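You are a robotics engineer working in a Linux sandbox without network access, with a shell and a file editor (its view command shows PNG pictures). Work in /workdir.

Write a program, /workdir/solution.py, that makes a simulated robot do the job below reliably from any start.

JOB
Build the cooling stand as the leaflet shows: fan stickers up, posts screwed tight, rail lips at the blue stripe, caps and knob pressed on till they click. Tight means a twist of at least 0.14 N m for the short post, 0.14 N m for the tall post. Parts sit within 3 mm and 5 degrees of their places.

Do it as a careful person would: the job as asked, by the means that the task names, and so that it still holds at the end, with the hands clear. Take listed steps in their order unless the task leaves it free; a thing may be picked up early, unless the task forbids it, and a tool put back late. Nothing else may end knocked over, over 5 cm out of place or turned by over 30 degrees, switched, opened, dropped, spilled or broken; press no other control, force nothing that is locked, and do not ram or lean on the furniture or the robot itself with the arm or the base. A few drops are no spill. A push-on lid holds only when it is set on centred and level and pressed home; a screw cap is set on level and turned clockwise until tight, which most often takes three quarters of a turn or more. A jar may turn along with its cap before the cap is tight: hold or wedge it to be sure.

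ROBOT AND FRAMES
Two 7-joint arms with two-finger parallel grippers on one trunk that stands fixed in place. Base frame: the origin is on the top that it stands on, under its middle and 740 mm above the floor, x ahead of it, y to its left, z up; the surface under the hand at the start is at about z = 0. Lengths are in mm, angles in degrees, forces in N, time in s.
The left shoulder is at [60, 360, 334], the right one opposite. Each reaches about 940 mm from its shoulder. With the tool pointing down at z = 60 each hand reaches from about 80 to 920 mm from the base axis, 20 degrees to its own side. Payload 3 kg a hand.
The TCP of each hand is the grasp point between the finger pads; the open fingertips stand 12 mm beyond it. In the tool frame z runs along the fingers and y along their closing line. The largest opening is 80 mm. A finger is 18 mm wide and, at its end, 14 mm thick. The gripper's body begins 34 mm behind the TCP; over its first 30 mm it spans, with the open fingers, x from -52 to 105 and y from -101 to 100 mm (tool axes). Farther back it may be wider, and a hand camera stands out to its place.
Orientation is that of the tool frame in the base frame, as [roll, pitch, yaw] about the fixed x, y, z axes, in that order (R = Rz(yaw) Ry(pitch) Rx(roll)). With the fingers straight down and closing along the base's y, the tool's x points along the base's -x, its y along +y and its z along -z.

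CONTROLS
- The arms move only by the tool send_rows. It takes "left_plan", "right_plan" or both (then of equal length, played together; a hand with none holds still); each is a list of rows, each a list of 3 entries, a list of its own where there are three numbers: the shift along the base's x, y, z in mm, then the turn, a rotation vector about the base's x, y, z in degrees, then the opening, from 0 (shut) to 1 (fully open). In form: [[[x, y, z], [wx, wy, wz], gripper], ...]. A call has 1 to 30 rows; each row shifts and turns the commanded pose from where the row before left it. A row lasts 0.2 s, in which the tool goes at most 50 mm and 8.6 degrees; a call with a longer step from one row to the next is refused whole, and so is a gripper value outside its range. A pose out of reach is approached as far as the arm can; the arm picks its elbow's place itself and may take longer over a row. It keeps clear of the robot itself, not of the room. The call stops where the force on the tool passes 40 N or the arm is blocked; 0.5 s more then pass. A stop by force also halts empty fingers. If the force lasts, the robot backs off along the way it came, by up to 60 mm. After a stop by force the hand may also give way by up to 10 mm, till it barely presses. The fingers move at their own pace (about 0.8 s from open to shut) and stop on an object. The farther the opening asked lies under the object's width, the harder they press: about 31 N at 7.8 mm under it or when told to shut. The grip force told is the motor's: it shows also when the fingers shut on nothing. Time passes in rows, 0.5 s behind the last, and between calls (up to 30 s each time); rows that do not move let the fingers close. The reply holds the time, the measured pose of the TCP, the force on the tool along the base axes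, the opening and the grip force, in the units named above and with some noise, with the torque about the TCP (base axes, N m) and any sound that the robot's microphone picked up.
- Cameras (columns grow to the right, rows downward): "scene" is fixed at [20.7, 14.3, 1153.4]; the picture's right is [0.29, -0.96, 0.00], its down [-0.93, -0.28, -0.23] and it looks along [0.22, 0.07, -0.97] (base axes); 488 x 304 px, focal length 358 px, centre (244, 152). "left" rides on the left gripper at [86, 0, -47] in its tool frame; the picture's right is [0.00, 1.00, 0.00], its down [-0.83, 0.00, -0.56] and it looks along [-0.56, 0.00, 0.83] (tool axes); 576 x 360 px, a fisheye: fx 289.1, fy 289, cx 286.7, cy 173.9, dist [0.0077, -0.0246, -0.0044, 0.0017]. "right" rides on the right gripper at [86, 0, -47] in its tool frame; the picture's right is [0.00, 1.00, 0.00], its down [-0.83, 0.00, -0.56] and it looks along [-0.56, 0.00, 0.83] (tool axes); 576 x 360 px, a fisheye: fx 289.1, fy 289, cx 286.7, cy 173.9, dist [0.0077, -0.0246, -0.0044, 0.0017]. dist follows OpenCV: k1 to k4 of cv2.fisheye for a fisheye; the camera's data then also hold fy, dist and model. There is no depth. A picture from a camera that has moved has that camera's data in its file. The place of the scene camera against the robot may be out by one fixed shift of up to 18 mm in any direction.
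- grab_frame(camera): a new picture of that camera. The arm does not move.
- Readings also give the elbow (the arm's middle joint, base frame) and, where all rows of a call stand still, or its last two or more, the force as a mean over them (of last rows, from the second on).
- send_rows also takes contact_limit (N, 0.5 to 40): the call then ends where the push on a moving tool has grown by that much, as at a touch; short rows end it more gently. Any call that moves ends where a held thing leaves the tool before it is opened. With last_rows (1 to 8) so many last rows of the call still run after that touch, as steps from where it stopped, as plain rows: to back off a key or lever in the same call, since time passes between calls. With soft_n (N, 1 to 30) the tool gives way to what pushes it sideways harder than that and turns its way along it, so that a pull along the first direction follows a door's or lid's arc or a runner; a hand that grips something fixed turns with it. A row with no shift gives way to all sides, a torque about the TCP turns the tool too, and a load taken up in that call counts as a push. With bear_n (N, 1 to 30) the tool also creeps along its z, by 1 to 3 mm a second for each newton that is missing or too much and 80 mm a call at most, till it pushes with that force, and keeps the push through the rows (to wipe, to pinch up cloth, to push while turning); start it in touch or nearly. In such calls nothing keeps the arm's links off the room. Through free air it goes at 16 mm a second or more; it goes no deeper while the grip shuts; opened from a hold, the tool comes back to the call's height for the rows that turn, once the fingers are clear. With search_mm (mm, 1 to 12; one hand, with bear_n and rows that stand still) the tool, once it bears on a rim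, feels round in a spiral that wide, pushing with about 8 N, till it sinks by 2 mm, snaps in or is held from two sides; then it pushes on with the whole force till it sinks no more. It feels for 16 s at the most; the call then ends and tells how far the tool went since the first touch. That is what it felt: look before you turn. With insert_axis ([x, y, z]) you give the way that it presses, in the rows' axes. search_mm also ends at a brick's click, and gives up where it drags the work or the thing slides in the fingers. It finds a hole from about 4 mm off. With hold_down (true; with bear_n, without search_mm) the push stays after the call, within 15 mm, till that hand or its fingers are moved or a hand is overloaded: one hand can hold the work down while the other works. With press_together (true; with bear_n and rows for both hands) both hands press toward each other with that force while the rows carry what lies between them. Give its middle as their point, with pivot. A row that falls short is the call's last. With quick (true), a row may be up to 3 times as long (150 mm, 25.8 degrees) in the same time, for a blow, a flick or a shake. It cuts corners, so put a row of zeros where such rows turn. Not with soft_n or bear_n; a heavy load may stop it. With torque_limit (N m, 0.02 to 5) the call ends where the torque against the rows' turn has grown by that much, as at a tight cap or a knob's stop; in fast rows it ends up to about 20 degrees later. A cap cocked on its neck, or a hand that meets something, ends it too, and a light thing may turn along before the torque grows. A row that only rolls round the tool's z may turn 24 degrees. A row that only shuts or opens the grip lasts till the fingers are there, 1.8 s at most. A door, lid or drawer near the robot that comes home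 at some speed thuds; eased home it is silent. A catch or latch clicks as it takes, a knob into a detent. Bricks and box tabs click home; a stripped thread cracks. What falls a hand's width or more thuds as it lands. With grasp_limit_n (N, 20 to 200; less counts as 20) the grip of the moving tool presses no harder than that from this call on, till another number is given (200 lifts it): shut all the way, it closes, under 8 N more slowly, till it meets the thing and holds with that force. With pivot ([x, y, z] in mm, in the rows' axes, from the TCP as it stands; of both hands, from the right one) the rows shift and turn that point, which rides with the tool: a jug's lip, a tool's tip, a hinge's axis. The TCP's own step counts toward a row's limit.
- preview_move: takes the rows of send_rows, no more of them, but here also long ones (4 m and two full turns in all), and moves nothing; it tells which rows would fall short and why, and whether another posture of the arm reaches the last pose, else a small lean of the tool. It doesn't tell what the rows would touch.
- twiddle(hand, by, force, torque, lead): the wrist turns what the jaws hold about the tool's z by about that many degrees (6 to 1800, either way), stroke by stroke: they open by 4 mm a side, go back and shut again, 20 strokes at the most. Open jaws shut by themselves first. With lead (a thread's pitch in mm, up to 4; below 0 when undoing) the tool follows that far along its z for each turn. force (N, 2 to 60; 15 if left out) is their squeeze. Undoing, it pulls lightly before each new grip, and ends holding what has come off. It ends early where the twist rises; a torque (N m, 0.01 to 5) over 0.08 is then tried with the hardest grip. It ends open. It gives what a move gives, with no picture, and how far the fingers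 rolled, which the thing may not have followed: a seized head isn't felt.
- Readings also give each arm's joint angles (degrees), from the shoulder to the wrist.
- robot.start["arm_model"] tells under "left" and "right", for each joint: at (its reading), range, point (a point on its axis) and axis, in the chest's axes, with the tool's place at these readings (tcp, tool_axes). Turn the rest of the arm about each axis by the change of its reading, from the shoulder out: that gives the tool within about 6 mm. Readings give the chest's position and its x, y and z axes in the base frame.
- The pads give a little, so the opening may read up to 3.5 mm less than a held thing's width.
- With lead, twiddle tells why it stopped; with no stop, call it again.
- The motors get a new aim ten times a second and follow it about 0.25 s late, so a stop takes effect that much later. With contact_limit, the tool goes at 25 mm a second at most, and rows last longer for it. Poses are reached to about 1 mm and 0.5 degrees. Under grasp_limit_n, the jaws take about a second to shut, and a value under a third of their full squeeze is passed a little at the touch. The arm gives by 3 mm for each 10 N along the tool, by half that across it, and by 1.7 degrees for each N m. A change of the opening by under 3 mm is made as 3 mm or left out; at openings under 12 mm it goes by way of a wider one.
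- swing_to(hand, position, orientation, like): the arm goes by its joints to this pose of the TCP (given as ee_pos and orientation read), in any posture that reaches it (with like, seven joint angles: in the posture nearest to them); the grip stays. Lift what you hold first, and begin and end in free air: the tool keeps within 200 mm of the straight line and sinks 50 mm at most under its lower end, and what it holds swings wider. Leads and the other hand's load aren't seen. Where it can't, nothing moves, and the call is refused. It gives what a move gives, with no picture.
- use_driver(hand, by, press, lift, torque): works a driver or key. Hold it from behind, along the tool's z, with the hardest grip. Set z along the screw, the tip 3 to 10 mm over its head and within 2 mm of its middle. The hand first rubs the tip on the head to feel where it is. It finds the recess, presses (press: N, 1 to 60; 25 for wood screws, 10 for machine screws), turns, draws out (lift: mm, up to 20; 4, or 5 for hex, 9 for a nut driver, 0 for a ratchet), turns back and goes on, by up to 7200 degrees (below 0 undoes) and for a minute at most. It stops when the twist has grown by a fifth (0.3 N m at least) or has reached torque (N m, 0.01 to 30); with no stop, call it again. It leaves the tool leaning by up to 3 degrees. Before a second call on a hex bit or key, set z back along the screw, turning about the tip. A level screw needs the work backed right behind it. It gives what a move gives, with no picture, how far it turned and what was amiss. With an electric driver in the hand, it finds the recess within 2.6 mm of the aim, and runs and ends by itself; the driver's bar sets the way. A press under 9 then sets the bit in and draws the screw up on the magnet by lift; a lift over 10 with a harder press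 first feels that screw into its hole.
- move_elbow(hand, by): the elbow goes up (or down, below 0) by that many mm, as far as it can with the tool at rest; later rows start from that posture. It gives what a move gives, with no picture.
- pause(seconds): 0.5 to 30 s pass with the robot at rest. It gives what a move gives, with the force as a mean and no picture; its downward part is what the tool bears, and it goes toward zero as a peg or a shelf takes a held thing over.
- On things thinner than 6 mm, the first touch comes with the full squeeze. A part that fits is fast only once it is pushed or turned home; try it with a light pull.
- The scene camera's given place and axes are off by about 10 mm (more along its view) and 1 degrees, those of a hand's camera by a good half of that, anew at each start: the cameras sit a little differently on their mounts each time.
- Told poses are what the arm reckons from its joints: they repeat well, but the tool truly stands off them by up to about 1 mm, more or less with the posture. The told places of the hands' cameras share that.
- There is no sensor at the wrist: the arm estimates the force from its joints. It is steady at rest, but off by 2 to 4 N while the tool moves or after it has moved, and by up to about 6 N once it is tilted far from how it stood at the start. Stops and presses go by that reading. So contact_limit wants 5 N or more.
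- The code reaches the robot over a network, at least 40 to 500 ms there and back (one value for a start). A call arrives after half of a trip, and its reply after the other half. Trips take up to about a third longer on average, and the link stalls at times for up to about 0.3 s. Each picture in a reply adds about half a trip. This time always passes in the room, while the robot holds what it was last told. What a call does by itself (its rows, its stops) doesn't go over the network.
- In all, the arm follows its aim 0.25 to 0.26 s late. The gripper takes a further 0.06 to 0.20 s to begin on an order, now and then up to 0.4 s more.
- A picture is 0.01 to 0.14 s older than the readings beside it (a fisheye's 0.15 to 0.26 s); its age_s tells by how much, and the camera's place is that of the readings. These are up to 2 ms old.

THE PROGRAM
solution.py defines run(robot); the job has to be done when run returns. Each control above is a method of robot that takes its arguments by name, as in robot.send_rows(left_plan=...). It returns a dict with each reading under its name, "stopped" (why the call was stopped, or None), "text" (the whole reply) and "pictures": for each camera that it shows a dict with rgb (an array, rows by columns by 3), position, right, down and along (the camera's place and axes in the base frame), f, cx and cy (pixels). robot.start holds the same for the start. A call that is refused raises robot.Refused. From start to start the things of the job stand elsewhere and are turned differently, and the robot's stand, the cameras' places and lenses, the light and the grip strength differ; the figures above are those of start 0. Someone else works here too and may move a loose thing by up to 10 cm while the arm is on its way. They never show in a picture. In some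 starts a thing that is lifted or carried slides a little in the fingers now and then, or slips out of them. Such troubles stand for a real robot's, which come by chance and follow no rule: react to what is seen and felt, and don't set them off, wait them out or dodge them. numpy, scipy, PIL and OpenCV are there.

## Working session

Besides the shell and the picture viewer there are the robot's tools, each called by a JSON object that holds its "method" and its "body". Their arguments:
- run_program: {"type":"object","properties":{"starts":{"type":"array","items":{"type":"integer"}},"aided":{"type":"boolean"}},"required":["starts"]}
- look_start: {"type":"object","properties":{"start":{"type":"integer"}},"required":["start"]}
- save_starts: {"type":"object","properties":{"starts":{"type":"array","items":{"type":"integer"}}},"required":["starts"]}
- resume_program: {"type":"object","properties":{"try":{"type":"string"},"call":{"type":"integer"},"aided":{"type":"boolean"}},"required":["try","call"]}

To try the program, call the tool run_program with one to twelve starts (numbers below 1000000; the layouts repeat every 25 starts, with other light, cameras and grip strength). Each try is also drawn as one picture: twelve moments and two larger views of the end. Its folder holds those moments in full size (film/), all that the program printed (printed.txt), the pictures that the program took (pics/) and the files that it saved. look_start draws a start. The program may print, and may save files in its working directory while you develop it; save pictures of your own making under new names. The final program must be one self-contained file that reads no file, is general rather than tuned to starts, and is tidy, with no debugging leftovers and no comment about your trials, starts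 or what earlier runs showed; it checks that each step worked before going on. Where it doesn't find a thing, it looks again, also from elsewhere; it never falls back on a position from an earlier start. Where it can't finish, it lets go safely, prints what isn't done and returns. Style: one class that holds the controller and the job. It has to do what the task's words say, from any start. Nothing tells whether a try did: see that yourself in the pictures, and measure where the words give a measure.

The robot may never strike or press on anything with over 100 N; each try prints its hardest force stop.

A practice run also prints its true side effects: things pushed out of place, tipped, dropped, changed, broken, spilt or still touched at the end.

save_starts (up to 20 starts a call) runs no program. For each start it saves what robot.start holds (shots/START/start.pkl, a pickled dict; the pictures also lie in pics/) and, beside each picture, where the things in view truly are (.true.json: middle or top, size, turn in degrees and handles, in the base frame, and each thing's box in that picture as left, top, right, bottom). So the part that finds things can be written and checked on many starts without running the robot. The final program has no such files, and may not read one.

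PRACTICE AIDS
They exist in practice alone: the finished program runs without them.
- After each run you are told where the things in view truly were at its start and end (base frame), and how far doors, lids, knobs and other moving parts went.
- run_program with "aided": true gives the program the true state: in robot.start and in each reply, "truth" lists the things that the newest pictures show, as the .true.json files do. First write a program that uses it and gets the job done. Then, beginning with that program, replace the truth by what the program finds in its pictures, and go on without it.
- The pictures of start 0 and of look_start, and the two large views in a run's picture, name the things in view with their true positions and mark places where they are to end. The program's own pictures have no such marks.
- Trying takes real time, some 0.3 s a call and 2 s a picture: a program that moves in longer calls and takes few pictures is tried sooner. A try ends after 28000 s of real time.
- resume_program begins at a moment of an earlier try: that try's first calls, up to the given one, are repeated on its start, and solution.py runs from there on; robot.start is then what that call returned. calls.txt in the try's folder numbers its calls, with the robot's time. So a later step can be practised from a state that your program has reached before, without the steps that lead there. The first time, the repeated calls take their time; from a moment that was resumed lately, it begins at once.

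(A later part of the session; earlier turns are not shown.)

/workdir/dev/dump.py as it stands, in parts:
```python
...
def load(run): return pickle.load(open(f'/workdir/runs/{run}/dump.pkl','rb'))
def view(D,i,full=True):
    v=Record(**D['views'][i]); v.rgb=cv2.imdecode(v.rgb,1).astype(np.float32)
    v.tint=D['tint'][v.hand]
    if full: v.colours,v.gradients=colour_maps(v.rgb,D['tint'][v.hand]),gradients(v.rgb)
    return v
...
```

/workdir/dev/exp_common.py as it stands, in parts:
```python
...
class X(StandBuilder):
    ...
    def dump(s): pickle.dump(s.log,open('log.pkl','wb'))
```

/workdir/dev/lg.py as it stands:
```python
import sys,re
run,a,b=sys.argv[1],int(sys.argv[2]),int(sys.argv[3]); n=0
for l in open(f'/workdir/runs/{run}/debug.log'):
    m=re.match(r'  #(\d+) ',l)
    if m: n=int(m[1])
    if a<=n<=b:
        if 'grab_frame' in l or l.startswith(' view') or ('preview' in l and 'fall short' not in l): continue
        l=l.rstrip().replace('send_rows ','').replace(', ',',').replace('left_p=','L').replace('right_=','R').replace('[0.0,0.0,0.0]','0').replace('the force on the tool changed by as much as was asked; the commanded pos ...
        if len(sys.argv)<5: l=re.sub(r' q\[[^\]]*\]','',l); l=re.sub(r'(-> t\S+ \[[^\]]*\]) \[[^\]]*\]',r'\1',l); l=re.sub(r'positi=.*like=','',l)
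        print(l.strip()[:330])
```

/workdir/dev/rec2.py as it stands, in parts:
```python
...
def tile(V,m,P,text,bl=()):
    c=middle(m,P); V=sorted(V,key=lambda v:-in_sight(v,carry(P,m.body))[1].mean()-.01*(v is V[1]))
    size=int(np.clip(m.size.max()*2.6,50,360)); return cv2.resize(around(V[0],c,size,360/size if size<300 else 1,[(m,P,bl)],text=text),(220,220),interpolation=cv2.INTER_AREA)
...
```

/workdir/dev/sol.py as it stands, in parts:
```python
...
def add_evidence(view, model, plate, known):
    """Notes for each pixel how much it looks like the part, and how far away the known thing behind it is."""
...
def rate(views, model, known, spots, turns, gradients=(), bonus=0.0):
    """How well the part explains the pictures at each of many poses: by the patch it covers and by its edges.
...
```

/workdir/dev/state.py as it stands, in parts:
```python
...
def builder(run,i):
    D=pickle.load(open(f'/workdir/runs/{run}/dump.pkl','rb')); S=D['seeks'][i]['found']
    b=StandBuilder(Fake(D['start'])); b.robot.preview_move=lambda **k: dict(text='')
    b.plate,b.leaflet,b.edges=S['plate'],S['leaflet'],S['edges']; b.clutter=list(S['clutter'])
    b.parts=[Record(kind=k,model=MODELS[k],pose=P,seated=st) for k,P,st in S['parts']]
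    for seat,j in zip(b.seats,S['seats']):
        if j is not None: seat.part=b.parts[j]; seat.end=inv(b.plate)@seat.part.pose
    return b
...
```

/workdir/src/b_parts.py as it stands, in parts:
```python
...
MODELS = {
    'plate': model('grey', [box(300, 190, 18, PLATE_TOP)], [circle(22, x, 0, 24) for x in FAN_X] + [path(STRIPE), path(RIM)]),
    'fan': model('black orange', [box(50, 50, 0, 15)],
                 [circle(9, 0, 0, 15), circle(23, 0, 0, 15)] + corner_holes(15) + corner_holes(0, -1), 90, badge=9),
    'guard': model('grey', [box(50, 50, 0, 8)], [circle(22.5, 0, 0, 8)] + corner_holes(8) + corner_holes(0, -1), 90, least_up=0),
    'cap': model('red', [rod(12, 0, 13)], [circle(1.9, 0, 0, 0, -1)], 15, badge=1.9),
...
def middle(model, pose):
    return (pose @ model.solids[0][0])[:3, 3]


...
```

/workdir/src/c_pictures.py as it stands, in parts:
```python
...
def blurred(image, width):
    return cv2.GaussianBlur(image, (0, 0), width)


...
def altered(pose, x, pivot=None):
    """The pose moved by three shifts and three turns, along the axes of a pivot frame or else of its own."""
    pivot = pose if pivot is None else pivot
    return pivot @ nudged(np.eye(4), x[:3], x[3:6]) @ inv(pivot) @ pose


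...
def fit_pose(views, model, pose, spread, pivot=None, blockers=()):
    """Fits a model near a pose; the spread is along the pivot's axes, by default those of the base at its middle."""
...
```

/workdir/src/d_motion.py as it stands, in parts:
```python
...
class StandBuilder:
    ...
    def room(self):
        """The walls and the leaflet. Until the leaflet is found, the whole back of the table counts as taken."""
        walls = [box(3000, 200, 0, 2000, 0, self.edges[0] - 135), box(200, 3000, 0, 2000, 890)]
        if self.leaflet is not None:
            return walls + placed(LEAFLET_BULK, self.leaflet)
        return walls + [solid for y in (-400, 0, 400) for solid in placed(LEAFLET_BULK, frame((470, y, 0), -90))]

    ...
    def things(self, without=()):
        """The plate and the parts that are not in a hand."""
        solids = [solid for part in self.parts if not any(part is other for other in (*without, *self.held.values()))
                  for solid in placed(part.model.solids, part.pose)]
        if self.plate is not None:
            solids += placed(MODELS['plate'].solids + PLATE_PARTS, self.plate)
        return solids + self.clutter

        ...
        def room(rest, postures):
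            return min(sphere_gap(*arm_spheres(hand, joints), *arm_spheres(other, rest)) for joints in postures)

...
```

```bash
cd /workdir; python dev/lg.py 027_start49 364 376 | cut -c1-230; python dev/lg.py 027_start49 393 408 | cut -c1-230; ls runs/*/dump.pkl | tr '\n' ' '; grep -n "force" runs/027_start48/debug.log | cut -c1-330 | head -5
```

```text
#364 L(1,0,0,0.0) -> t630.8 [292,97.8,98.1] F[1.7,-0.5,1] T0.15 w10.9 g40.1
fit find_in_hand cap v53 x[-1.2  0.2  0.  -0.   0.4 -0. ] d[1.2 0.3 0.7] share 1.00 n32 fill 0.90
fit find_seat plate v53 x[ 0.7 -0.3 -0.1 -0.   0.   0.1] d[0.1 0.2 0.1] share 0.88 n520 fill 1.00
#366 L(2,[1.5,-0.8,-0.7],[0.2,0.3,0.4],0.0) -> t632.5 [294.1,96.9,97.5] F[0.5,0.3,1.6] T0.09 w10.9 g40.4
#367 L(8,[-0.6,0.1,-27.6],[0.2,-0.2,-0.1],0.0) contac=10 -> t634.9 [293.1,97.3,69.8] F[-0.8,0.5,-0.2] T0.08 w10.9 g39.7
#368 L(2,[0.4,-0.3,-0.4],[-0.3,-0.2,0],0.0) -> t636.0 [293.1,96.3,70] F[-1.5,0.9,1.1] T0.05 w10.9 g39.6
#369 L(2,[0.4,0.7,-0.6],[0.2,0.3,0],0.0) -> t637.2 [293.9,97.1,68.8] F[0.3,0.5,0.7] T02 w10.9 g40.1
#370 L(9,[-0.4,-0.1,-9.4],[-0.3,-0.3,0],0.0) contac=10 -> t639.5 [293.2,97.4,62.3] F[0.5,0.8,0.8] T0.03 w10.9 g40.4 stopped in row 8 (left hand): CONTACT
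#371 L(4,[0.3,-0.4,-2.9],[0.1,0.2,0],0.0) contac=10 -> t640.9 [293.2,97.4,62.4] F[1,1.5,0.9] T0.1 w10.9 g40.1 stopped in row 3 (left hand): CONTACT
#372 L(8,0,0,0.0) bear_n=24 insert=[0,0,-1] -> t643.3 [293,97.4,61.1] F[-6.9,5.7,24] T0.05 w10.9 g39.6 heard: snap
#373 L(1,0,0,0.27) -> t644.8 [292.9,97.5,61] F[0.4,1.5,-0.1] T0.06 w21.8 g0.1
#374 L(4,[0,-0.1,37.1],0,0.27) -> t646.4 [293.7,97.6,92.7] F[1.4,-0.1,-1.3] T0.06 w21.8 g0.0
#375 L(1,0,0,0.27) -> t647.4 [293.8,97.6,92.6] F[1.4,0,-1.2] T0.06 w21.8 g0.1
fit find_seat plate v54 x[ 0.2  0.1  0.2 -0.   0.   0. ] d[0.1 0.2 0.1] share 0.84 n565 fill 1.00
fit check_seat cap v54 x[-0.6  0.1  4.7  0.  -0.   0. ] d[0.7 0.5 0.8] share 0.32 n78 fill 0.90
TROUBLE #376 v54 the cap is not in its place
#393 R(1,0,0,0.0) -> t695.8 [224.2,-315.2,787.8] F[0.1,0.9,0.3] T-0.15 w0.0 g31.1
#394 swing_to hand=left [10,-31,7,143,9,56,-46] -> t698.1 [463.1,218.5,400] F[1.4,-0.7,-0.7] T0.1 w80.0 g0.0
#395 swing_to hand=left [-2,-43,3,131,4,73,-23] -> t699.7 [435.8,337.1,547] F[1.4,-0.2,0] T0.09 w80.0 g0.1
#396 swing_to hand=left [-15,-55,0,120,0,90,0] -> t701.3 [319.5,429.8,669.2] F[1.3,0.4,-0.3] T0.28 w80.0 g0.2
#397 swing_to hand=right [39,-26,0,123,0,61,-26] -> t703.5 [440.3,-53.7,533.8] F[0.3,-0.1,0.2] T0.06 w0.0 g31.2
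#398 swing_to hand=right [63,13,0,135,0,32,-52] -> t705.6 [293.1,97.6,132.3] F[0.8,-0.5,0.1] T-0.14 w0.0 g31.5
#400 R(1,0,0,0.0) -> t706.9 [293.1,97.5,132.2] F[0.6,-0.3,-0.2] T-0.12 w0.0 g30.9
fit find_seat plate v60 x[-0.4  0.1 -0.1 -0.  -0.  -0.1] d[0.1 0.2 0.1] share 0.86 n547 fill 1.00
#402 R(13,[-0.4,0,-46.3],[0,-0.2,-0.1],0.0) contac=10 -> t710.7 [293.2,97.2,85.1] F[0.5,-0.4,-0.1] T0.02 w0.0 g31.1
#403 R(13,[-0.5,0.3,-15.2],[0.1,0.3,-0.2],0.0) contac=10 -> t714.2 [292.8,97.6,72.6] F[0.4,-0.4,0.3] T0.05 w0.0 g31.2 stopped in row 13 (right hand): CONTACT
#404 R(4,[-0.1,-0.1,-2.7],[0,0.2,-0.2],0.0) contac=10 -> t715.8 [292.9,97.7,72.5] F[-0.7,-2.6,6.7] T0.05 w0.0 g31.1
#405 R(8,0,0,0.0) bear_n=24 insert=[0,0,-1] -> t718.2 [293.6,98.1,72.4] F[-3.8,-9,23.9] T0.05 w0.0 g30.8
#406 R(8,0,0,0.0) bear_n=30 insert=[0,0,-1] -> t720.6 [293.7,98.2,72.3] F[-3,-9.2,30] T0.06 w0.0 g31.6
#407 R(6,[-0.5,-0.2,60],0,0.0) -> t722.6 [292.8,97.6,119.7] F[0.4,0,-1] T-0.24 w0.0 g31.2
#408 R(1,0,0,0.0) -> t723.5 [292.8,97.6,119.5] F[0.2,0.2,-0.9] T-0.25 w0.0 g31.2
runs/018_start1/dump.pkl runs/018_start13/dump.pkl runs/019_start1/dump.pkl runs/019_start13/dump.pkl runs/019_start14/dump.pkl runs/019_start16/dump.pkl runs/019_start17/dump.pkl runs/019_start22/dump.pkl runs/019_start23/dump.pkl runs/019_start4/dump.pkl runs/019_start8/dump.pkl runs/019_start9/dump.pkl runs/020_start18/dump.pkl runs/020_start2/dump.pkl runs/020_start7/dump.pkl runs/021_start0/dump.pkl runs/021_start11/dump.pkl runs/021_start15/dump.pkl runs/021_start19/dump.pkl runs/021_start20/dump.pkl runs/021_start21/dump.pkl runs/021_start24/dump.pkl runs/021_start3/dump.pkl runs/021_start6/dump.pkl runs/022_start11/dump.pkl runs/022_start15/dump.pkl runs/022_start20/dump.pkl runs/023_start11/dump.pkl runs/023_start20/dump.pkl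 runs/024_start23/dump.pkl runs/024_start24/dump.pkl runs/024_start3/dump.pkl runs/024_start8/dump.pkl runs/025_start15/dump.pkl runs/026_start1/dump.pkl runs/026_start13/dump.pkl runs/026_start14/dump.pkl runs/026_start9/dump.pkl runs/027_start44/dump.pkl runs/027_start49/dump.pkl 266:  #208 send_rows left_p=(26, [-0.4, -0.0, -32.4], [-0.2, 0.1, 0.2], 0.0) contac=10 -> t446.6 [152.0, 137.9, 38.2] [180.0, -0.1, 86.0] F[-0.4, -1.5, 7.1] T0.05 w49.2 g44.2 q[51, 17, 32, 160, 120, -11, -132] stopped in row 26 (left hand): the force on the tool changed by as much as was asked; the commanded pose now lies on the
413:  #324 send_rows left_p=(15, [-0.2, -0.1, -17.9], [-0.2, -0.1, -0.3], 0.0) contac=10 -> t673.1 [152.7, 137.3, 53.9] [179.8, -0.3, 85.7] F[0.0, -0.6, 0.4] T0.03 w48.8 g43.4 q[30, 18, 53, 161, 117, -17, -131] stopped in row 15 (left hand): the force on the tool changed by as much as was asked; the commanded pose now lies on th
567:  #444 send_rows left_p=(9, [-0.1, 0.3, -9.6], [0.1, -0.1, -0.1], 0.0) contac=10 -> t880.4 [205.4, 112.2, 62.7] [-179.9, -0.5, -169.6] F[-1.2, 0.6, 1.6] T0.07 w10.4 g43.9 q[22, 23, 49, 149, 132, -22, -55] stopped in row 9 (left hand): the force on the tool changed by as much as was asked; the commanded pose now lies on the r
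568:  #445 send_rows left_p=(4, [-0.3, 0.1, -2.8], [0.1, -0.1, -0.1], 0.0) contac=10 -> t882.1 [205.4, 112.2, 62.7] [-179.9, -0.5, -169.6] F[-1.2, 0.2, 1.3] T0.0 w10.4 g44.1 q[22, 23, 49, 149, 131, -22, -55] stopped in row 4 (left hand): the force on the tool changed by as much as was asked; the commanded pose now lies on the ro
1224:  #958 send_rows right_=(13, [-0.3, -0.3, -15.2], [0.2, 0.3, 0.1], 0.0) contac=10 -> t1979.0 [100.2, 140.0, 41.2] [-179.7, -0.6, 10.3] F[0.3, 1.3, 1.0] T0.07 w18.9 g44.2 q[40, 35, 40, 132, -51, 29, -69] stopped in row 13 (right hand): the force on the tool changed by as much as was asked; the commanded pose now lies on the 
```

```bash
cd /workdir; for n in 28 32 36 44 45; do echo == $n; grep -E "^(TROUBLE|END|MOVE.*PUSH)" runs/027_start$n/debug.log | cut -c1-130; done; echo == 48;  grep -E "^(TROUBLE|END|MOVE.*PUSH)" runs/027_start48/debug.log | cut -c1-130 | head -12; grep -c leant runs/027_*/debug.log; cat dev/dump.py
```

```text
== 28
MOVE #462 PUSH cap at [ 141. -440.    7.] by [103. 178.   0.] r cost 23 tilt 15 height 0 with lipped rail
MOVE #548 PUSH cap at [ 177. -378.    6.] by [ -3. 226.   0.] r cost 23 tilt 15 height 0 with plain rail
MOVE #1391 PUSH lipped rail at [466. 329.   7.] by [-41.   8.   0.] l cost 1 tilt -0 height 8 with fingers
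END 2604.1 2763s real 471s cpu 1479 calls left: []
== 32
MOVE #397 PUSH cap at [ 164. -343.    7.] by [-43. 160.   0.] l cost 11 tilt 12 height 0 with lipped rail
TROUBLE #1120 v125 the tall post slipped out of the left hand
END 2553.9 3070s real 330s cpu 1406 calls left: []
== 36
MOVE #526 PUSH cap at [ 149. -302.    7.] by [  83. -144.    0.] l cost 17 tilt 0 height 0 with lipped rail
TROUBLE #991 v120 the tall post slipped out of the right hand
END 2433.2 3103s real 332s cpu 1427 calls left: []
== 44
MOVE #372 PUSH cap at [  99. -259.    7.] by [ 103. -103.    0.] l cost 11 tilt 3 height 0 with lipped rail
END 2074.1 2351s real 268s cpu 1168 calls left: []
== 45
TROUBLE #125 v23 the right hand was held up
MOVE #456 PUSH cap at [ 172. -363.    7.] by [-38. 141.   0.] l cost 11 tilt 0 height 0 with lipped rail
END 2387.9 2521s real 308s cpu 1338 calls left: []
== 48
TROUBLE #229 v39 the guard slipped out of the right hand
MOVE #485 PUSH cap at [ 80. -26.   7.] by [ -27. -102.    0.] l cost 15 tilt 45 height 0 with fingers
TROUBLE #492 v71 the cap is no longer where it was
MOVE #530 PUSH cap at [ 80. -27.   6.] by [ -19. -104.    0.] l cost 15 tilt 45 height 0 with fingers
TROUBLE #536 v80 the cap is no longer where it was
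TROUBLE #581 v89 the cap is no longer where it was
TROUBLE #627 v98 the cap is no longer where it was
TROUBLE #673 v107 the cap is no longer where it was
MOVE #712 PUSH cap at [ 80. -27.   6.] by [ -20. -104.    0.] l cost 15 tilt 45 height 0 with fingers
TROUBLE #718 v116 the cap is no longer where it was
TROUBLE #763 v125 the cap is no longer where it was
MOVE #802 PUSH cap at [ 80. -27.   6.] by [-25. -61.   0.] l cost 9 tilt 12 height 0 with lipped rail
runs/027_start28/debug.log:0
runs/027_start32/debug.log:0
runs/027_start36/debug.log:0
runs/027_start44/debug.log:0
runs/027_start45/debug.log:0
runs/027_start48/debug.log:0
runs/027_start49/debug.log:0
import sys,time; sys.path.insert(0,'/workdir/dev')
import numpy as np, pickle, cv2
from sol import *
from viz import grid
np.set_printoptions(suppress=True,precision=1,linewidth=190)
def load(run): return pickle.load(open(f'/workdir/runs/{run}/dump.pkl','rb'))
def view(D,i,full=True):
    v=Record(**D['views'][i]); v.rgb=cv2.imdecode(v.rgb,1).astype(np.float32)
    v.tint=D['tint'][v.hand]
    if full: v.colours,v.gradients=colour_maps(v.rgb,D['tint'][v.hand]),gradients(v.rgb)
    return v
def overlay(v,items=(),scale=1,crop=None,gamma=.7,text=None):
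    im=(255*(np.clip(v.rgb[:,:,::-1],0,255)/255)**gamma).astype(np.uint8)
    im=cv2.resize(im,None,fx=scale,fy=scale,interpolation=cv2.INTER_CUBIC)
    for m,P,bl in items:
        e=seen_edges(v,v.camera,m,P,bl)
        for p in project(v,carry(inv(v.camera)@P,e[:,0])): cv2.circle(im,tuple(np.round(((p+.5)*scale-.5)*4).astype(int)),2,(0,255,255),-1,shift=2)
    if crop: im=im[int(crop[1]*scale):int(crop[3]*scale),int(crop[0]*scale):int(crop[2]*scale)]
    im=im[::-1,::-1].copy(); cv2.putText(im,text or f'v{v.n}',(4,im.shape[0]-6),0,.5,(0,255,255),1); return im
def around(v,point,size,scale,items=(),text=None):
    c=project(v,carry(inv(v.camera),np.array(point,float))); x=int(np.clip(c[0]-size/2,0,576-size)); y=int(np.clip(c[1]-size/2,0,360-size))
    return overlay(v,items,scale,(x,y,x+size,y+size),text=text)
if __name__=='__main__':
    # dump.py cols mode run:i,j run:k   mode: full | hand, + for overlays
    ims=[]; mode=sys.argv[2]
    for a in sys.argv[3:]:
        run,ids=a.split(':'); D=load(run)
        for i in map(int,ids.split(',')):
            v=view(D,i,False); it=[(MODELS[f[2]],f[7],f[6]) for f in D['fits'] if f[1]==[i]] if '+' in mode else []
            ims.append(overlay(v,it,1.5,(150,130,430,360)) if 'hand' in mode else overlay(v,it,.75 if 'small' in mode else 1))
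    cv2.imwrite('/workdir/m.png',grid(ims,int(sys.argv[1])))
```

```bash
cd /workdir; grep "stopped" runs/027_start48/debug.log | grep -v "changed by as much\|torque" | cut -c1-420 | head; echo; python dev/lg.py 027_start45 118 127 q| cut -c1-330;  grep -E "^(MOVE|TROUBLE|SEEK)" runs/027_start48/debug.log | sed -n '16,42p' | cut -c1-130
```

```text
  #229 swing_to hand=right positi=[302, 125, 98] orient=[180, 0, -94] like=[63, 21, 0, 129, 0, 30, -22] -> t487.4 [302.4, 127.1, 97.6] [-179.9, 0.3, -94.0] F[-0.7, -0.3, 0.0] T-0.02 w1.9 g0.1 q[60, 22, 3, 129, -2, 29, -21] stopped (right hand): the held thing left the tool; the commanded pose is now the measured one
  #1469 send_rows right_=(12, [-0.4, -0.1, -13.6], [0.1, 0.0, -0.4], 0.0) contac=10 -> t3082.9 [89.9, 66.5, 88.6] [-179.8, -0.3, 85.8] F[-0.1, 1.2, -4.2] T0.07 w23.7 g44.1 q[11, 30, 66, 147, -57, 33, -140] stopped in row 8 (right hand): the force on the tool passed its limit at 40 N (the readings are from after the stop); the commanded pose is now the measured one
  #1571 send_rows left_p=(5, [0.0, 0.0, 59.1], [0.0, 0.0, 0.0], 0.0) -> t3317.4 [420.9, 446.0, 74.6] [-179.9, 15.1, 89.8] F[-1.8, -0.7, -1.2] T-0.11 w0.0 g34.2 q[-9, 8, -5, 156, 38, 25, -140] stopped in row 5 (left hand): the held thing left the tool; the commanded pose is now the measured one

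#118 swing_to hand=right positi=[202,374,81] orient=[180,-55,138] like=[60,52,15,86,67,43,57] REFUSED it found no way there; nothing moved
#119 swing_to hand=right positi=[284,172,79] orient=[162,-10,-153] like=[56,28,9,122,33,31,10] -> t217.2 [284,172.5,79.2] [161.9,-10.1,-153.4] F[0,0.2,-1] T0.13 w60.4 g0.1 q[55,29,10,121,32,31,11]
#120 swing_to hand=right positi=[202,374,81] orient=[180,-55,138] like=[60,52,15,86,67,43,57] REFUSED it found no way there; nothing moved
#121 swing_to hand=right positi=[246,278,74] orient=[160,-31,178] like=[57,41,12,104,50,37,34] -> t218.8 [245,278.4,74.3] [159.9,-30.8,177.4] F[-1.1,-0.9,-0.3] T05 w60.4 g0.0 q[56,41,14,104,47,36,35]
#122 swing_to hand=right positi=[202,374,81] orient=[180,-55,138] like=[60,52,15,86,67,43,57] REFUSED it found no way there; nothing moved
#123 swing_to hand=right positi=[224,327,76] orient=[165,-43,161] like=[58,47,15,95,57,39,46] -> t220.1 [224.2,327.2,75.8] [165.6,-43.3,160.9] F[-0.8,-0.1,-1.9] T09 w60.4 g0.1 q[57,47,16,95,56,39,47]
#124 swing_to hand=right positi=[202,374,81] orient=[180,-55,138] like=[60,52,15,86,67,43,57] REFUSED it found no way there; nothing moved
#125 R(4,[-22.4,47,5.1],[-2.2,14.8,-11.6],0.75) -> t221.6 [202.7,371.7,80.3] [179,-54.6,139.6] F[-1.7,-0.2,0.1] T06 w60.4 g0.1 q[57,53,20,87,63,41,57] right hand out of reach,approached as far as the arm can: row 3 (row 3: the arm would meet the robot's body; short by 3.0 mm and 1.0 degrees)
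TROUBLE #125 v23 the right hand was held up
MOVE #125 fan at [188. 387.   8.] l cost 4 tilts (55,55) table [214. 189.   0.]
#126 L(1,0,0,0.75) -> t223.1 [207.3,275.1,788.2] [-179.8,44.9,150.2] F[1.5,-1,-0.5] T-0.15 w60.0 g0.0 q[29,-65,0,110,1,90,-1]
#127 swing_to hand=right positi=[486,75,486] orient=[148,-6,-179] like=[28,-1,10,104,32,65,28] -> t225.7 [486.4,74.9,486] [148.3,-6.5,-179] F[0,-0.6,-0.2] T0.03 w60.4 g0.1 q[32,-1,6,104,32,65,28]
MOVE #386 cap at [ 364. -167.    7.] r cost 9 tilts (0, 0) seat [-20. -20.  47.]
MOVE #417 cap at [ 152. -231.    7.] l cost 23 tilts (0, 0) seat [20. 20. 47.]
MOVE #450 cap at [ 251. -346.    7.] l cost 19 tilts (0, 0) seat [ 55. -20.  47.]
MOVE #485 PUSH cap at [ 80. -26.   7.] by [ -27. -102.    0.] l cost 15 tilt 45 height 0 with fingers
TROUBLE #492 v71 the cap is no longer where it was
SEEK 5 #511 v72-75 9s cap [ 80. -26.   7.] [270] (2.4, [80.0, -27.0, 6.0]) []
SEEK 6 #530 v76-79 9s cap [ 80. -27.   6.] [40] (2.4, [80.0, -27.0, 6.0]) [('cap', [80, -27, 6], 'up')]
MOVE #530 PUSH cap at [ 80. -27.   6.] by [ -19. -104.    0.] l cost 15 tilt 45 height 0 with fingers
TROUBLE #536 v80 the cap is no longer where it was
SEEK 7 #556 v81-84 10s cap [ 80. -27.   6.] [270] (2.4, [80.0, -27.0, 5.0]) []
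SEEK 8 #575 v85-88 10s cap [ 80. -27.   6.] [40] (2.4, [80.0, -27.0, 6.0]) [('cap', [80, -27, 6], 'up')]
MOVE #575 cap at [ 80. -27.   6.] l cost 8 tilts (45, 45) table [170. -30.   0.]
TROUBLE #581 v89 the cap is no longer where it was
SEEK 9 #602 v90-93 10s cap [ 80. -27.   6.] [270] (2.5, [80.0, -27.0, 5.0]) []
SEEK 10 #621 v94-97 8s cap [ 80. -27.   6.] [40] (2.4, [80.0, -27.0, 6.0]) [('cap', [80, -27, 6], 'up')]
MOVE #621 cap at [ 80. -27.   6.] l cost 8 tilts (45, 45) table [170. -30.   0.]
TROUBLE #627 v98 the cap is no longer where it was
SEEK 11 #648 v99-102 8s cap [ 80. -27.   6.] [270] (2.4, [80.0, -27.0, 6.0]) []
SEEK 12 #667 v103-106 9s cap [ 80. -27.   6.] [40] (2.4, [80.0, -27.0, 6.0]) [('cap', [80, -27, 6], 'up')]
MOVE #667 cap at [ 80. -27.   6.] l cost 8 tilts (45, 45) table [170. -30.   0.]
TROUBLE #673 v107 the cap is no longer where it was
SEEK 13 #693 v108-111 9s cap [ 80. -27.   6.] [270] (2.4, [80.0, -27.0, 5.0]) []
SEEK 14 #712 v112-115 8s cap [ 80. -27.   6.] [40] (2.4, [81.0, -27.0, 5.0]) [('cap', [80, -27, 6], 'up')]
MOVE #712 PUSH cap at [ 80. -27.   6.] by [ -20. -104.    0.] l cost 15 tilt 45 height 0 with fingers
TROUBLE #718 v116 the cap is no longer where it was
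SEEK 15 #738 v117-120 10s cap [ 80. -27.   6.] [270] (2.4, [80.0, -27.0, 6.0]) []
SEEK 16 #757 v121-124 10s cap [ 80. -27.   6.] [40] (2.4, [80.0, -27.0, 6.0]) [('cap', [80, -27, 6], 'up')]
```

```bash
cd /workdir; python dev/dump.py 2 hand+ 027_start49:54,51
```

```text
(no output)
```

View /workdir/m.png

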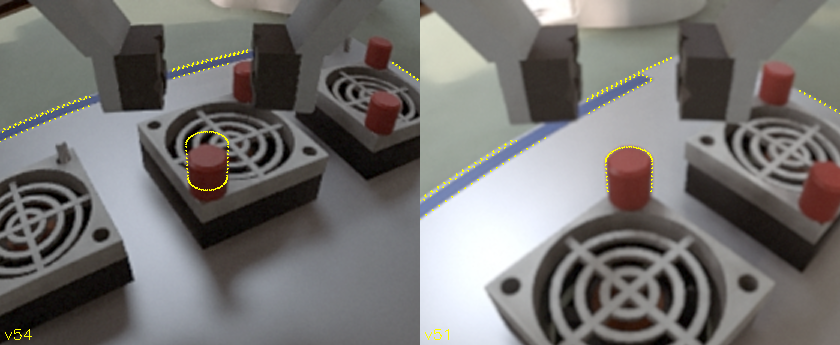

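```bash
cd /workdir; python dev/lg.py 027_start48 1463 1476 | cut -c1-200; python dev/lg.py 027_start48 578 581 | cut -c1-200; grep -n -A22 "^def fit_pose" src/c_pictures.py; grep -n -A10 "^def in_sight" src/c_pictures.py; grep -n -A5 "^def backed" src/a_geometry.py;  grep -n -A42 "^def fit_edges" src/c_pictures.py
```

```text
#1463 R(1,0,0,0.0) -> t3071.9 [90.8,69.6,144.9] F[0.7,0.7,-1.6] T-0.12 w24.8 g44.1
fit find_in_hand tall post v195 x[ 0.5  0.8 -0.6  0.3 -0.7  0. ] d[0.8 0.1 0.5] share 0.81 n125 fill 0.97
fit find_seat plate v195 x[ 0.2 -1.5 -0.1 -0.   0.   0.1] d[0.2 0.5 0.6] share 0.82 n292 fill 1.00
#1465 R(2,[-0.6,-2.9,-0.9],[0.1,0,0.1],0.0) -> t3074.1 [90.2,66.5,144] F[0.4,1.6,-1.9] T05 w24.8 g44.0
#1466 R(13,[0,0.2,-47.5],[0.1,0,0.1],0.0) contac=10 -> t3077.7 [89.8,66.1,95.9] F[0.3,-0.3,1.9] T03 w24.8 g43.9
#1467 R(2,[0.4,0.6,0.1],[0.1,0,0.1],0.0) -> t3079.0 [90.7,66.8,95.8] F[0.5,0.5,0.4] T04 w24.8 g44.3
#1468 R(2,[-0.5,-0.1,0.2],[0.1,0,0.1],0.0) -> t3080.4 [90.6,66.8,96.6] F[-0.3,2.3,-1.4] T01 w24.8 g43.9
#1469 R(12,[-0.4,-0.1,-13.6],[0.1,0,-0.4],0.0) contac=10 -> t3082.9 [89.9,66.5,88.6] F[-0.1,1.2,-4.2] T0.07 w23.7 g44.1 stopped in row 8 (right hand): the force on the tool passed its limit at 40 N (t
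#1470 R(6,[0.3,0.2,-5.6],[-0.1,-0.2,0],0.0) contac=10 -> t3084.7 [90,66.4,88.5] F[-1.1,0.5,2] T0.1 w23.7 g44.3 stopped in row 4 (right hand): CONTACT
#1472 R(9,[-0.7,1,0],[0,0,-60],0.0) torque=0.25 -> t3088.0 [89.4,67.5,88.4] F[0.3,-0.3,-4.4] T03 w23.7 g44.2
#1473 R(1,0,0,0.43) -> t3089.3 [89.4,67.5,88.4] F[-0.3,0.5,-0.9] T06 w34.8 g0.1
stroke 60 twist 0.03
#1474 R(5,[0,-0.1,56.7],0,0.43) -> t3091.3 [89.4,67.3,145] F[-1.3,-0.5,-1.8] T08 w34.8 g0.1
#1475 R(1,0,0,0.43) -> t3092.5 [89.3,67.4,144.9] F[-1.3,-0.5,-1.8] T07 w34.8 g0.0
fit find_seat plate v196 x[-1.5 -0.7 -0.1 -0.   0.  -0.2] d[0.3 0.2 0.3] share 0.96 n208 fill 1.00
fit check_seat tall post v196 x[ 0.3 -0.1  3.6  0.   0.3 -0. ] d[0.4 0.2 0.6] share 0.98 n166 fill 1.00
#578 swing_to hand=left [64,18,8,142,45,56,24] -> t1190.6 [80.3,-26.7,76.5] F[-1.5,-0.9,-0.4] T-0.23 w21.5 g0.0
#580 L(1,0,0,0.28) -> t1192.1 [80.3,-26.7,76.5] F[-1.5,-1.3,-1.1] T-0.19 w21.5 g0.0
TROUBLE #581 v89 the cap is no longer where it was
257:def fit_pose(views, model, pose, spread, pivot=None, blockers=()):
258-    """Fits a model near a pose; the spread is along the pivot's axes, by default those of the base at its middle."""
259-    pivot = frame(middle(model, pose)) if pivot is None else pivot
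260-    fit = fit_edges(views, model, lambda x, view: (view.camera, altered(pose, x, pivot)), spread, blockers)
261-    fit.pose = altered(pose, fit.x, pivot)
262-    fit.filled = filled(views, model, fit.pose, blockers)
263-    fit.score = fit.share * fit.filled
264-    return fit
265-
266-
29:def in_sight(view, points, blockers=()):
30-    """The pixels of points in the base frame, and which of them the camera sees."""
31-    pixels = project(view, carry(inv(view.camera), points))
32-    seen = in_picture(view, pixels)
33-    seen[seen] = ~hidden(view.blockers + list(blockers), view.camera[:3, 3], points[seen], 1.0)
34-    return pixels, seen
35-
36-
37-def sample(image, pixels, how=cv2.INTER_LINEAR):
38-    spots = pixels.reshape(len(pixels), -1, 2).astype(np.float32)
39-    return cv2.remap(image, spots, None, how).reshape(pixels.shape[:-1] + image.shape[2:])
65:def backed(tool, length):
66-    """The tool pose drawn back as steeply as it can without moving along its closing line."""
67-    way = np.array([0, 0, 1]) - tool[2, 1] * tool[:3, 1]
68-    return nudged(tool, length * way / norm(way))
69-
70-
204:def fit_edges(views, model, scene, spread, blockers=(), reaches=None):
205-    """Finds the numbers x for which the model's edges fall on those of the pictures.
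206-
207-    scene(x, view) gives the poses of the camera and of the model, and spread how far each number may be from zero.
208-    The fit starts from a vote, or else from zero with the given reaches in pixels.
209-    The result holds x, how unsure each number is, the share of the edges in view that matched, and their count.
210-    """
211-    def misses(values):
212-        return np.concatenate([((project(view, carry(np.linalg.solve(*scene(values, view)), points)) - pixels)
213-                                * across).sum(1) for view, points, pixels, across in matches])
214-
215-    spread = np.asarray(spread, float)
216-    free = np.diag(spread)[spread > 0]
217-    x = 0 * spread if reaches else vote(views, model, scene, spread, blockers)
218-    for reach in reaches or (3, 2, 2):
219-        matches, count = [], 0
220-        for view in views:
221-            camera, pose = scene(x, view)
222-            edges = seen_edges(view, camera, model, pose, blockers)
223-            if len(edges):
224-                pixels, across, found = find_edges(view, inv(camera) @ pose, edges, reach)
225-                matches.append((view, edges[found, 0], pixels[found], across[found]))
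226-                count += len(edges)
227-        if not count:
228-            return Record(x=0 * x, doubt=spread, share=0.0, count=0)
229-        miss = misses(x)
230-        slopes = np.stack([(misses(x + 0.01 * step) - miss) / 0.01 for step in free], axis=1)
231-        here, move, scale = x[spread > 0] / spread[spread > 0], np.zeros(len(free)), max(reach / 4, 0.4)
232-        for softness in (3, 2, 1.5, 1, 1, 1):
233-            weights = 1 / (1 + ((miss + slopes @ move) / (softness * scale)) ** 2) / (3 * scale) ** 2
234-            certainty = slopes.T @ (slopes * weights[:, None]) + np.eye(len(free))
235-            move = -np.linalg.solve(certainty, slopes.T @ (weights * miss) + here)
236-        x = x + move @ free
237-    return Record(x=x, doubt=np.sqrt(np.diag(inv(certainty))) @ free, share=(np.abs(misses(x)) < 1).sum() / count,
238-                  count=count)
239-
240-
241-def filled(views, model, pose, blockers=()):
242-    """The share of the model's body in view that shows its colours."""
243-    values = []
244-    for view in views:
245-        pixels, seen = in_sight(view, carry(pose, model.body), blockers)
246-        if seen.any():
```

```bash
cd /workdir/dev; cat drops.py | head -30; cat > t53.py <<'E'
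from state import *
from dump import load,view,overlay,grid
import glob
for f in sorted(glob.glob('/workdir/runs/02[1-7]*/dump.pkl')):
    run=f.split('/')[3]; D=load(run)
    for i,S in enumerate(D.get('seeks',[])):
        if S['kind']!='lipped rail': continue
        P=[p for p in S['found']['parts'] if p[0]=='lipped rail']
        if not P: continue
        b=builder(run,i); b.parts=[p for p in b.parts if p.kind!='lipped rail']; m=MODELS['lipped rail']; P=P[0][1]
        vs=[view(D,k) for k in range(S['first'],S['last'])]; known=b.things()+b.room()[2::2]
        for v in vs: add_evidence(v,m,b.plate,known)
        R=Rotation.from_matrix(P[:3,:3])*Rotation.from_rotvec(np.pi*np.array([[0,0,0],[0,0,1],[1,0,0],[0,1,0]])); c=np.tile(middle(m,P),(4,1))
        fits=[fit_pose(vs,m,altered(P,(0,0,0,0,0,a),P@m.solids[0][0]),(1,1,1,.2,.2,.2),P@m.solids[0][0],b.things()) for a in (0,180)]
        print(run,i,c[0],P[2,2].round(1),len(vs),'skin',rate(vs,m,known,c,R).round(2).tolist(),'all',rate(vs,m,known,c,R,[blurred(v.gradients,.3) for v in vs]).round(2).tolist(),[(round(float(f.share),2),round(float(f.filled),2)) for f in fits])
E
python t53.py; grep -n -A12 "^def seen_edges" ../src/c_pictures.py
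```

```text
from dump import *
IDS={1:range(1,6),13:range(1,8),14:range(1,6),22:range(2,9),16:(1,2,3,5,6),23:(1,2,3),4:range(1,7),8:range(2,7),9:(1,3,4,5,7),17:range(2,10)}
CASES=[(f'019_start{s}',i) for s in IDS for i in IDS[s]]
_c={}
def case(run,i):
    if run not in _c: _c.clear(); _c[run]=load(run)
    return _c[run],_c[run]['seeks'][i]
if __name__=='__main__':
    rows=[]
    for run,i in CASES:
        D,S=case(run,i); T=S['truth']
        if not T: print('no truth',run,i,S['kind'],S['how'],S['spot']); continue
        c=np.array(T['centre']); l=carry(inv(S['plate']),c)
        rows.append(f"{S['kind']:11s} {run[9:]}:{i} {S['how'][0]:5s} moved {norm(c[:2]-S['spot'][:2]):4.0f} plate({l[0]:4.0f},{l[1]:4.0f}) tilt {T['tilt']} z{[int(z) for z in T['foot_top_z']]} v{S['last']-S['first']}")
    rows.sort(); print('\n'.join(rows))
024_start23 1 [420.3 446.3   7.3] 1.0 5 skin [0.98, 0.98, 1.09, 1.07] all [2.24, 2.05, 2.17, 2.15] [(0.95, 0.99), (0.77, 0.89)]
024_start23 5 [289.6 510.3   7.3] 1.0 5 skin [0.95, 0.96, 1.04, 1.02] all [2.16, 1.97, 2.1, 2.07] [(0.9, 0.98), (0.74, 0.88)]
024_start24 2 [ 291.2 -150.7    7.3] 1.0 5 skin [0.81, 0.82, 0.91, 0.93] all [1.84, 1.69, 1.91, 1.89] [(0.92, 0.97), (0.74, 0.85)]
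024_start24 3 [ 292.3 -150.9    7.3] 1.0 5 skin [0.81, 0.81, 0.9, 0.93] all [1.85, 1.69, 1.91, 1.89] [(0.92, 0.97), (0.74, 0.85)]
024_start3 4 [466.5 329.    7.3] 1.0 5 skin [0.96, 0.96, 1.06, 1.05] all [2.13, 1.98, 2.1, 2.13] [(0.87, 1.0), (0.75, 0.86)]
024_start8 2 [448.6 480.8   7.3] 1.0 5 skin [0.92, 0.9, 1.01, 0.99] all [2.19, 1.94, 2.12, 2.12] [(0.95, 0.98), (0.78, 0.84)]
026_start14 4 [462.5 486.9   6.9] 1.0 5 skin [0.94, 0.88, 1.0, 0.99] all [2.14, 1.94, 2.09, 2.19] [(0.93, 0.97), (0.77, 0.75)]
026_start14 8 [239.5 190.6  30.8] 1.0 5 skin [0.82, 0.76, 0.91, 0.8] all [2.12, 1.87, 2.09, 1.97] [(0.95, 0.95), (0.76, 0.75)]
027_start44 1 [495.1 442.6   6.6] 1.0 5 skin [1.01, 0.97, 1.05, 1.06] all [2.27, 2.03, 2.22, 2.24] [(0.96, 0.99), (0.82, 0.79)]
130:def seen_edges(view, camera, model, pose, blockers):
131-    """The model's edge samples that the camera sees as outline or marks."""
132-    edges, eye = model.edges, carry(inv(pose), camera[:3, 3])
133-    facing = np.einsum('nkj,nj->nk', edges[:, 2:], eye - edges[:, 0]) > 0
134-    shown = facing[:, 0] != facing[:, 1]
135-    for i, solid in enumerate(model.solids):
136-        others = shown & (model.owner != i)
137-        shown[others] = ~hidden([solid], eye, edges[others, 0], 0.3)
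138-    edges = edges[shown]
139-    edges = edges[in_picture(view, project(view, carry(inv(camera) @ pose, edges[:, 0])))]
140-    return edges[~hidden(view.blockers + list(blockers), camera[:3, 3], carry(pose, edges[:, 0]), 1.0)]
141-
142-
```

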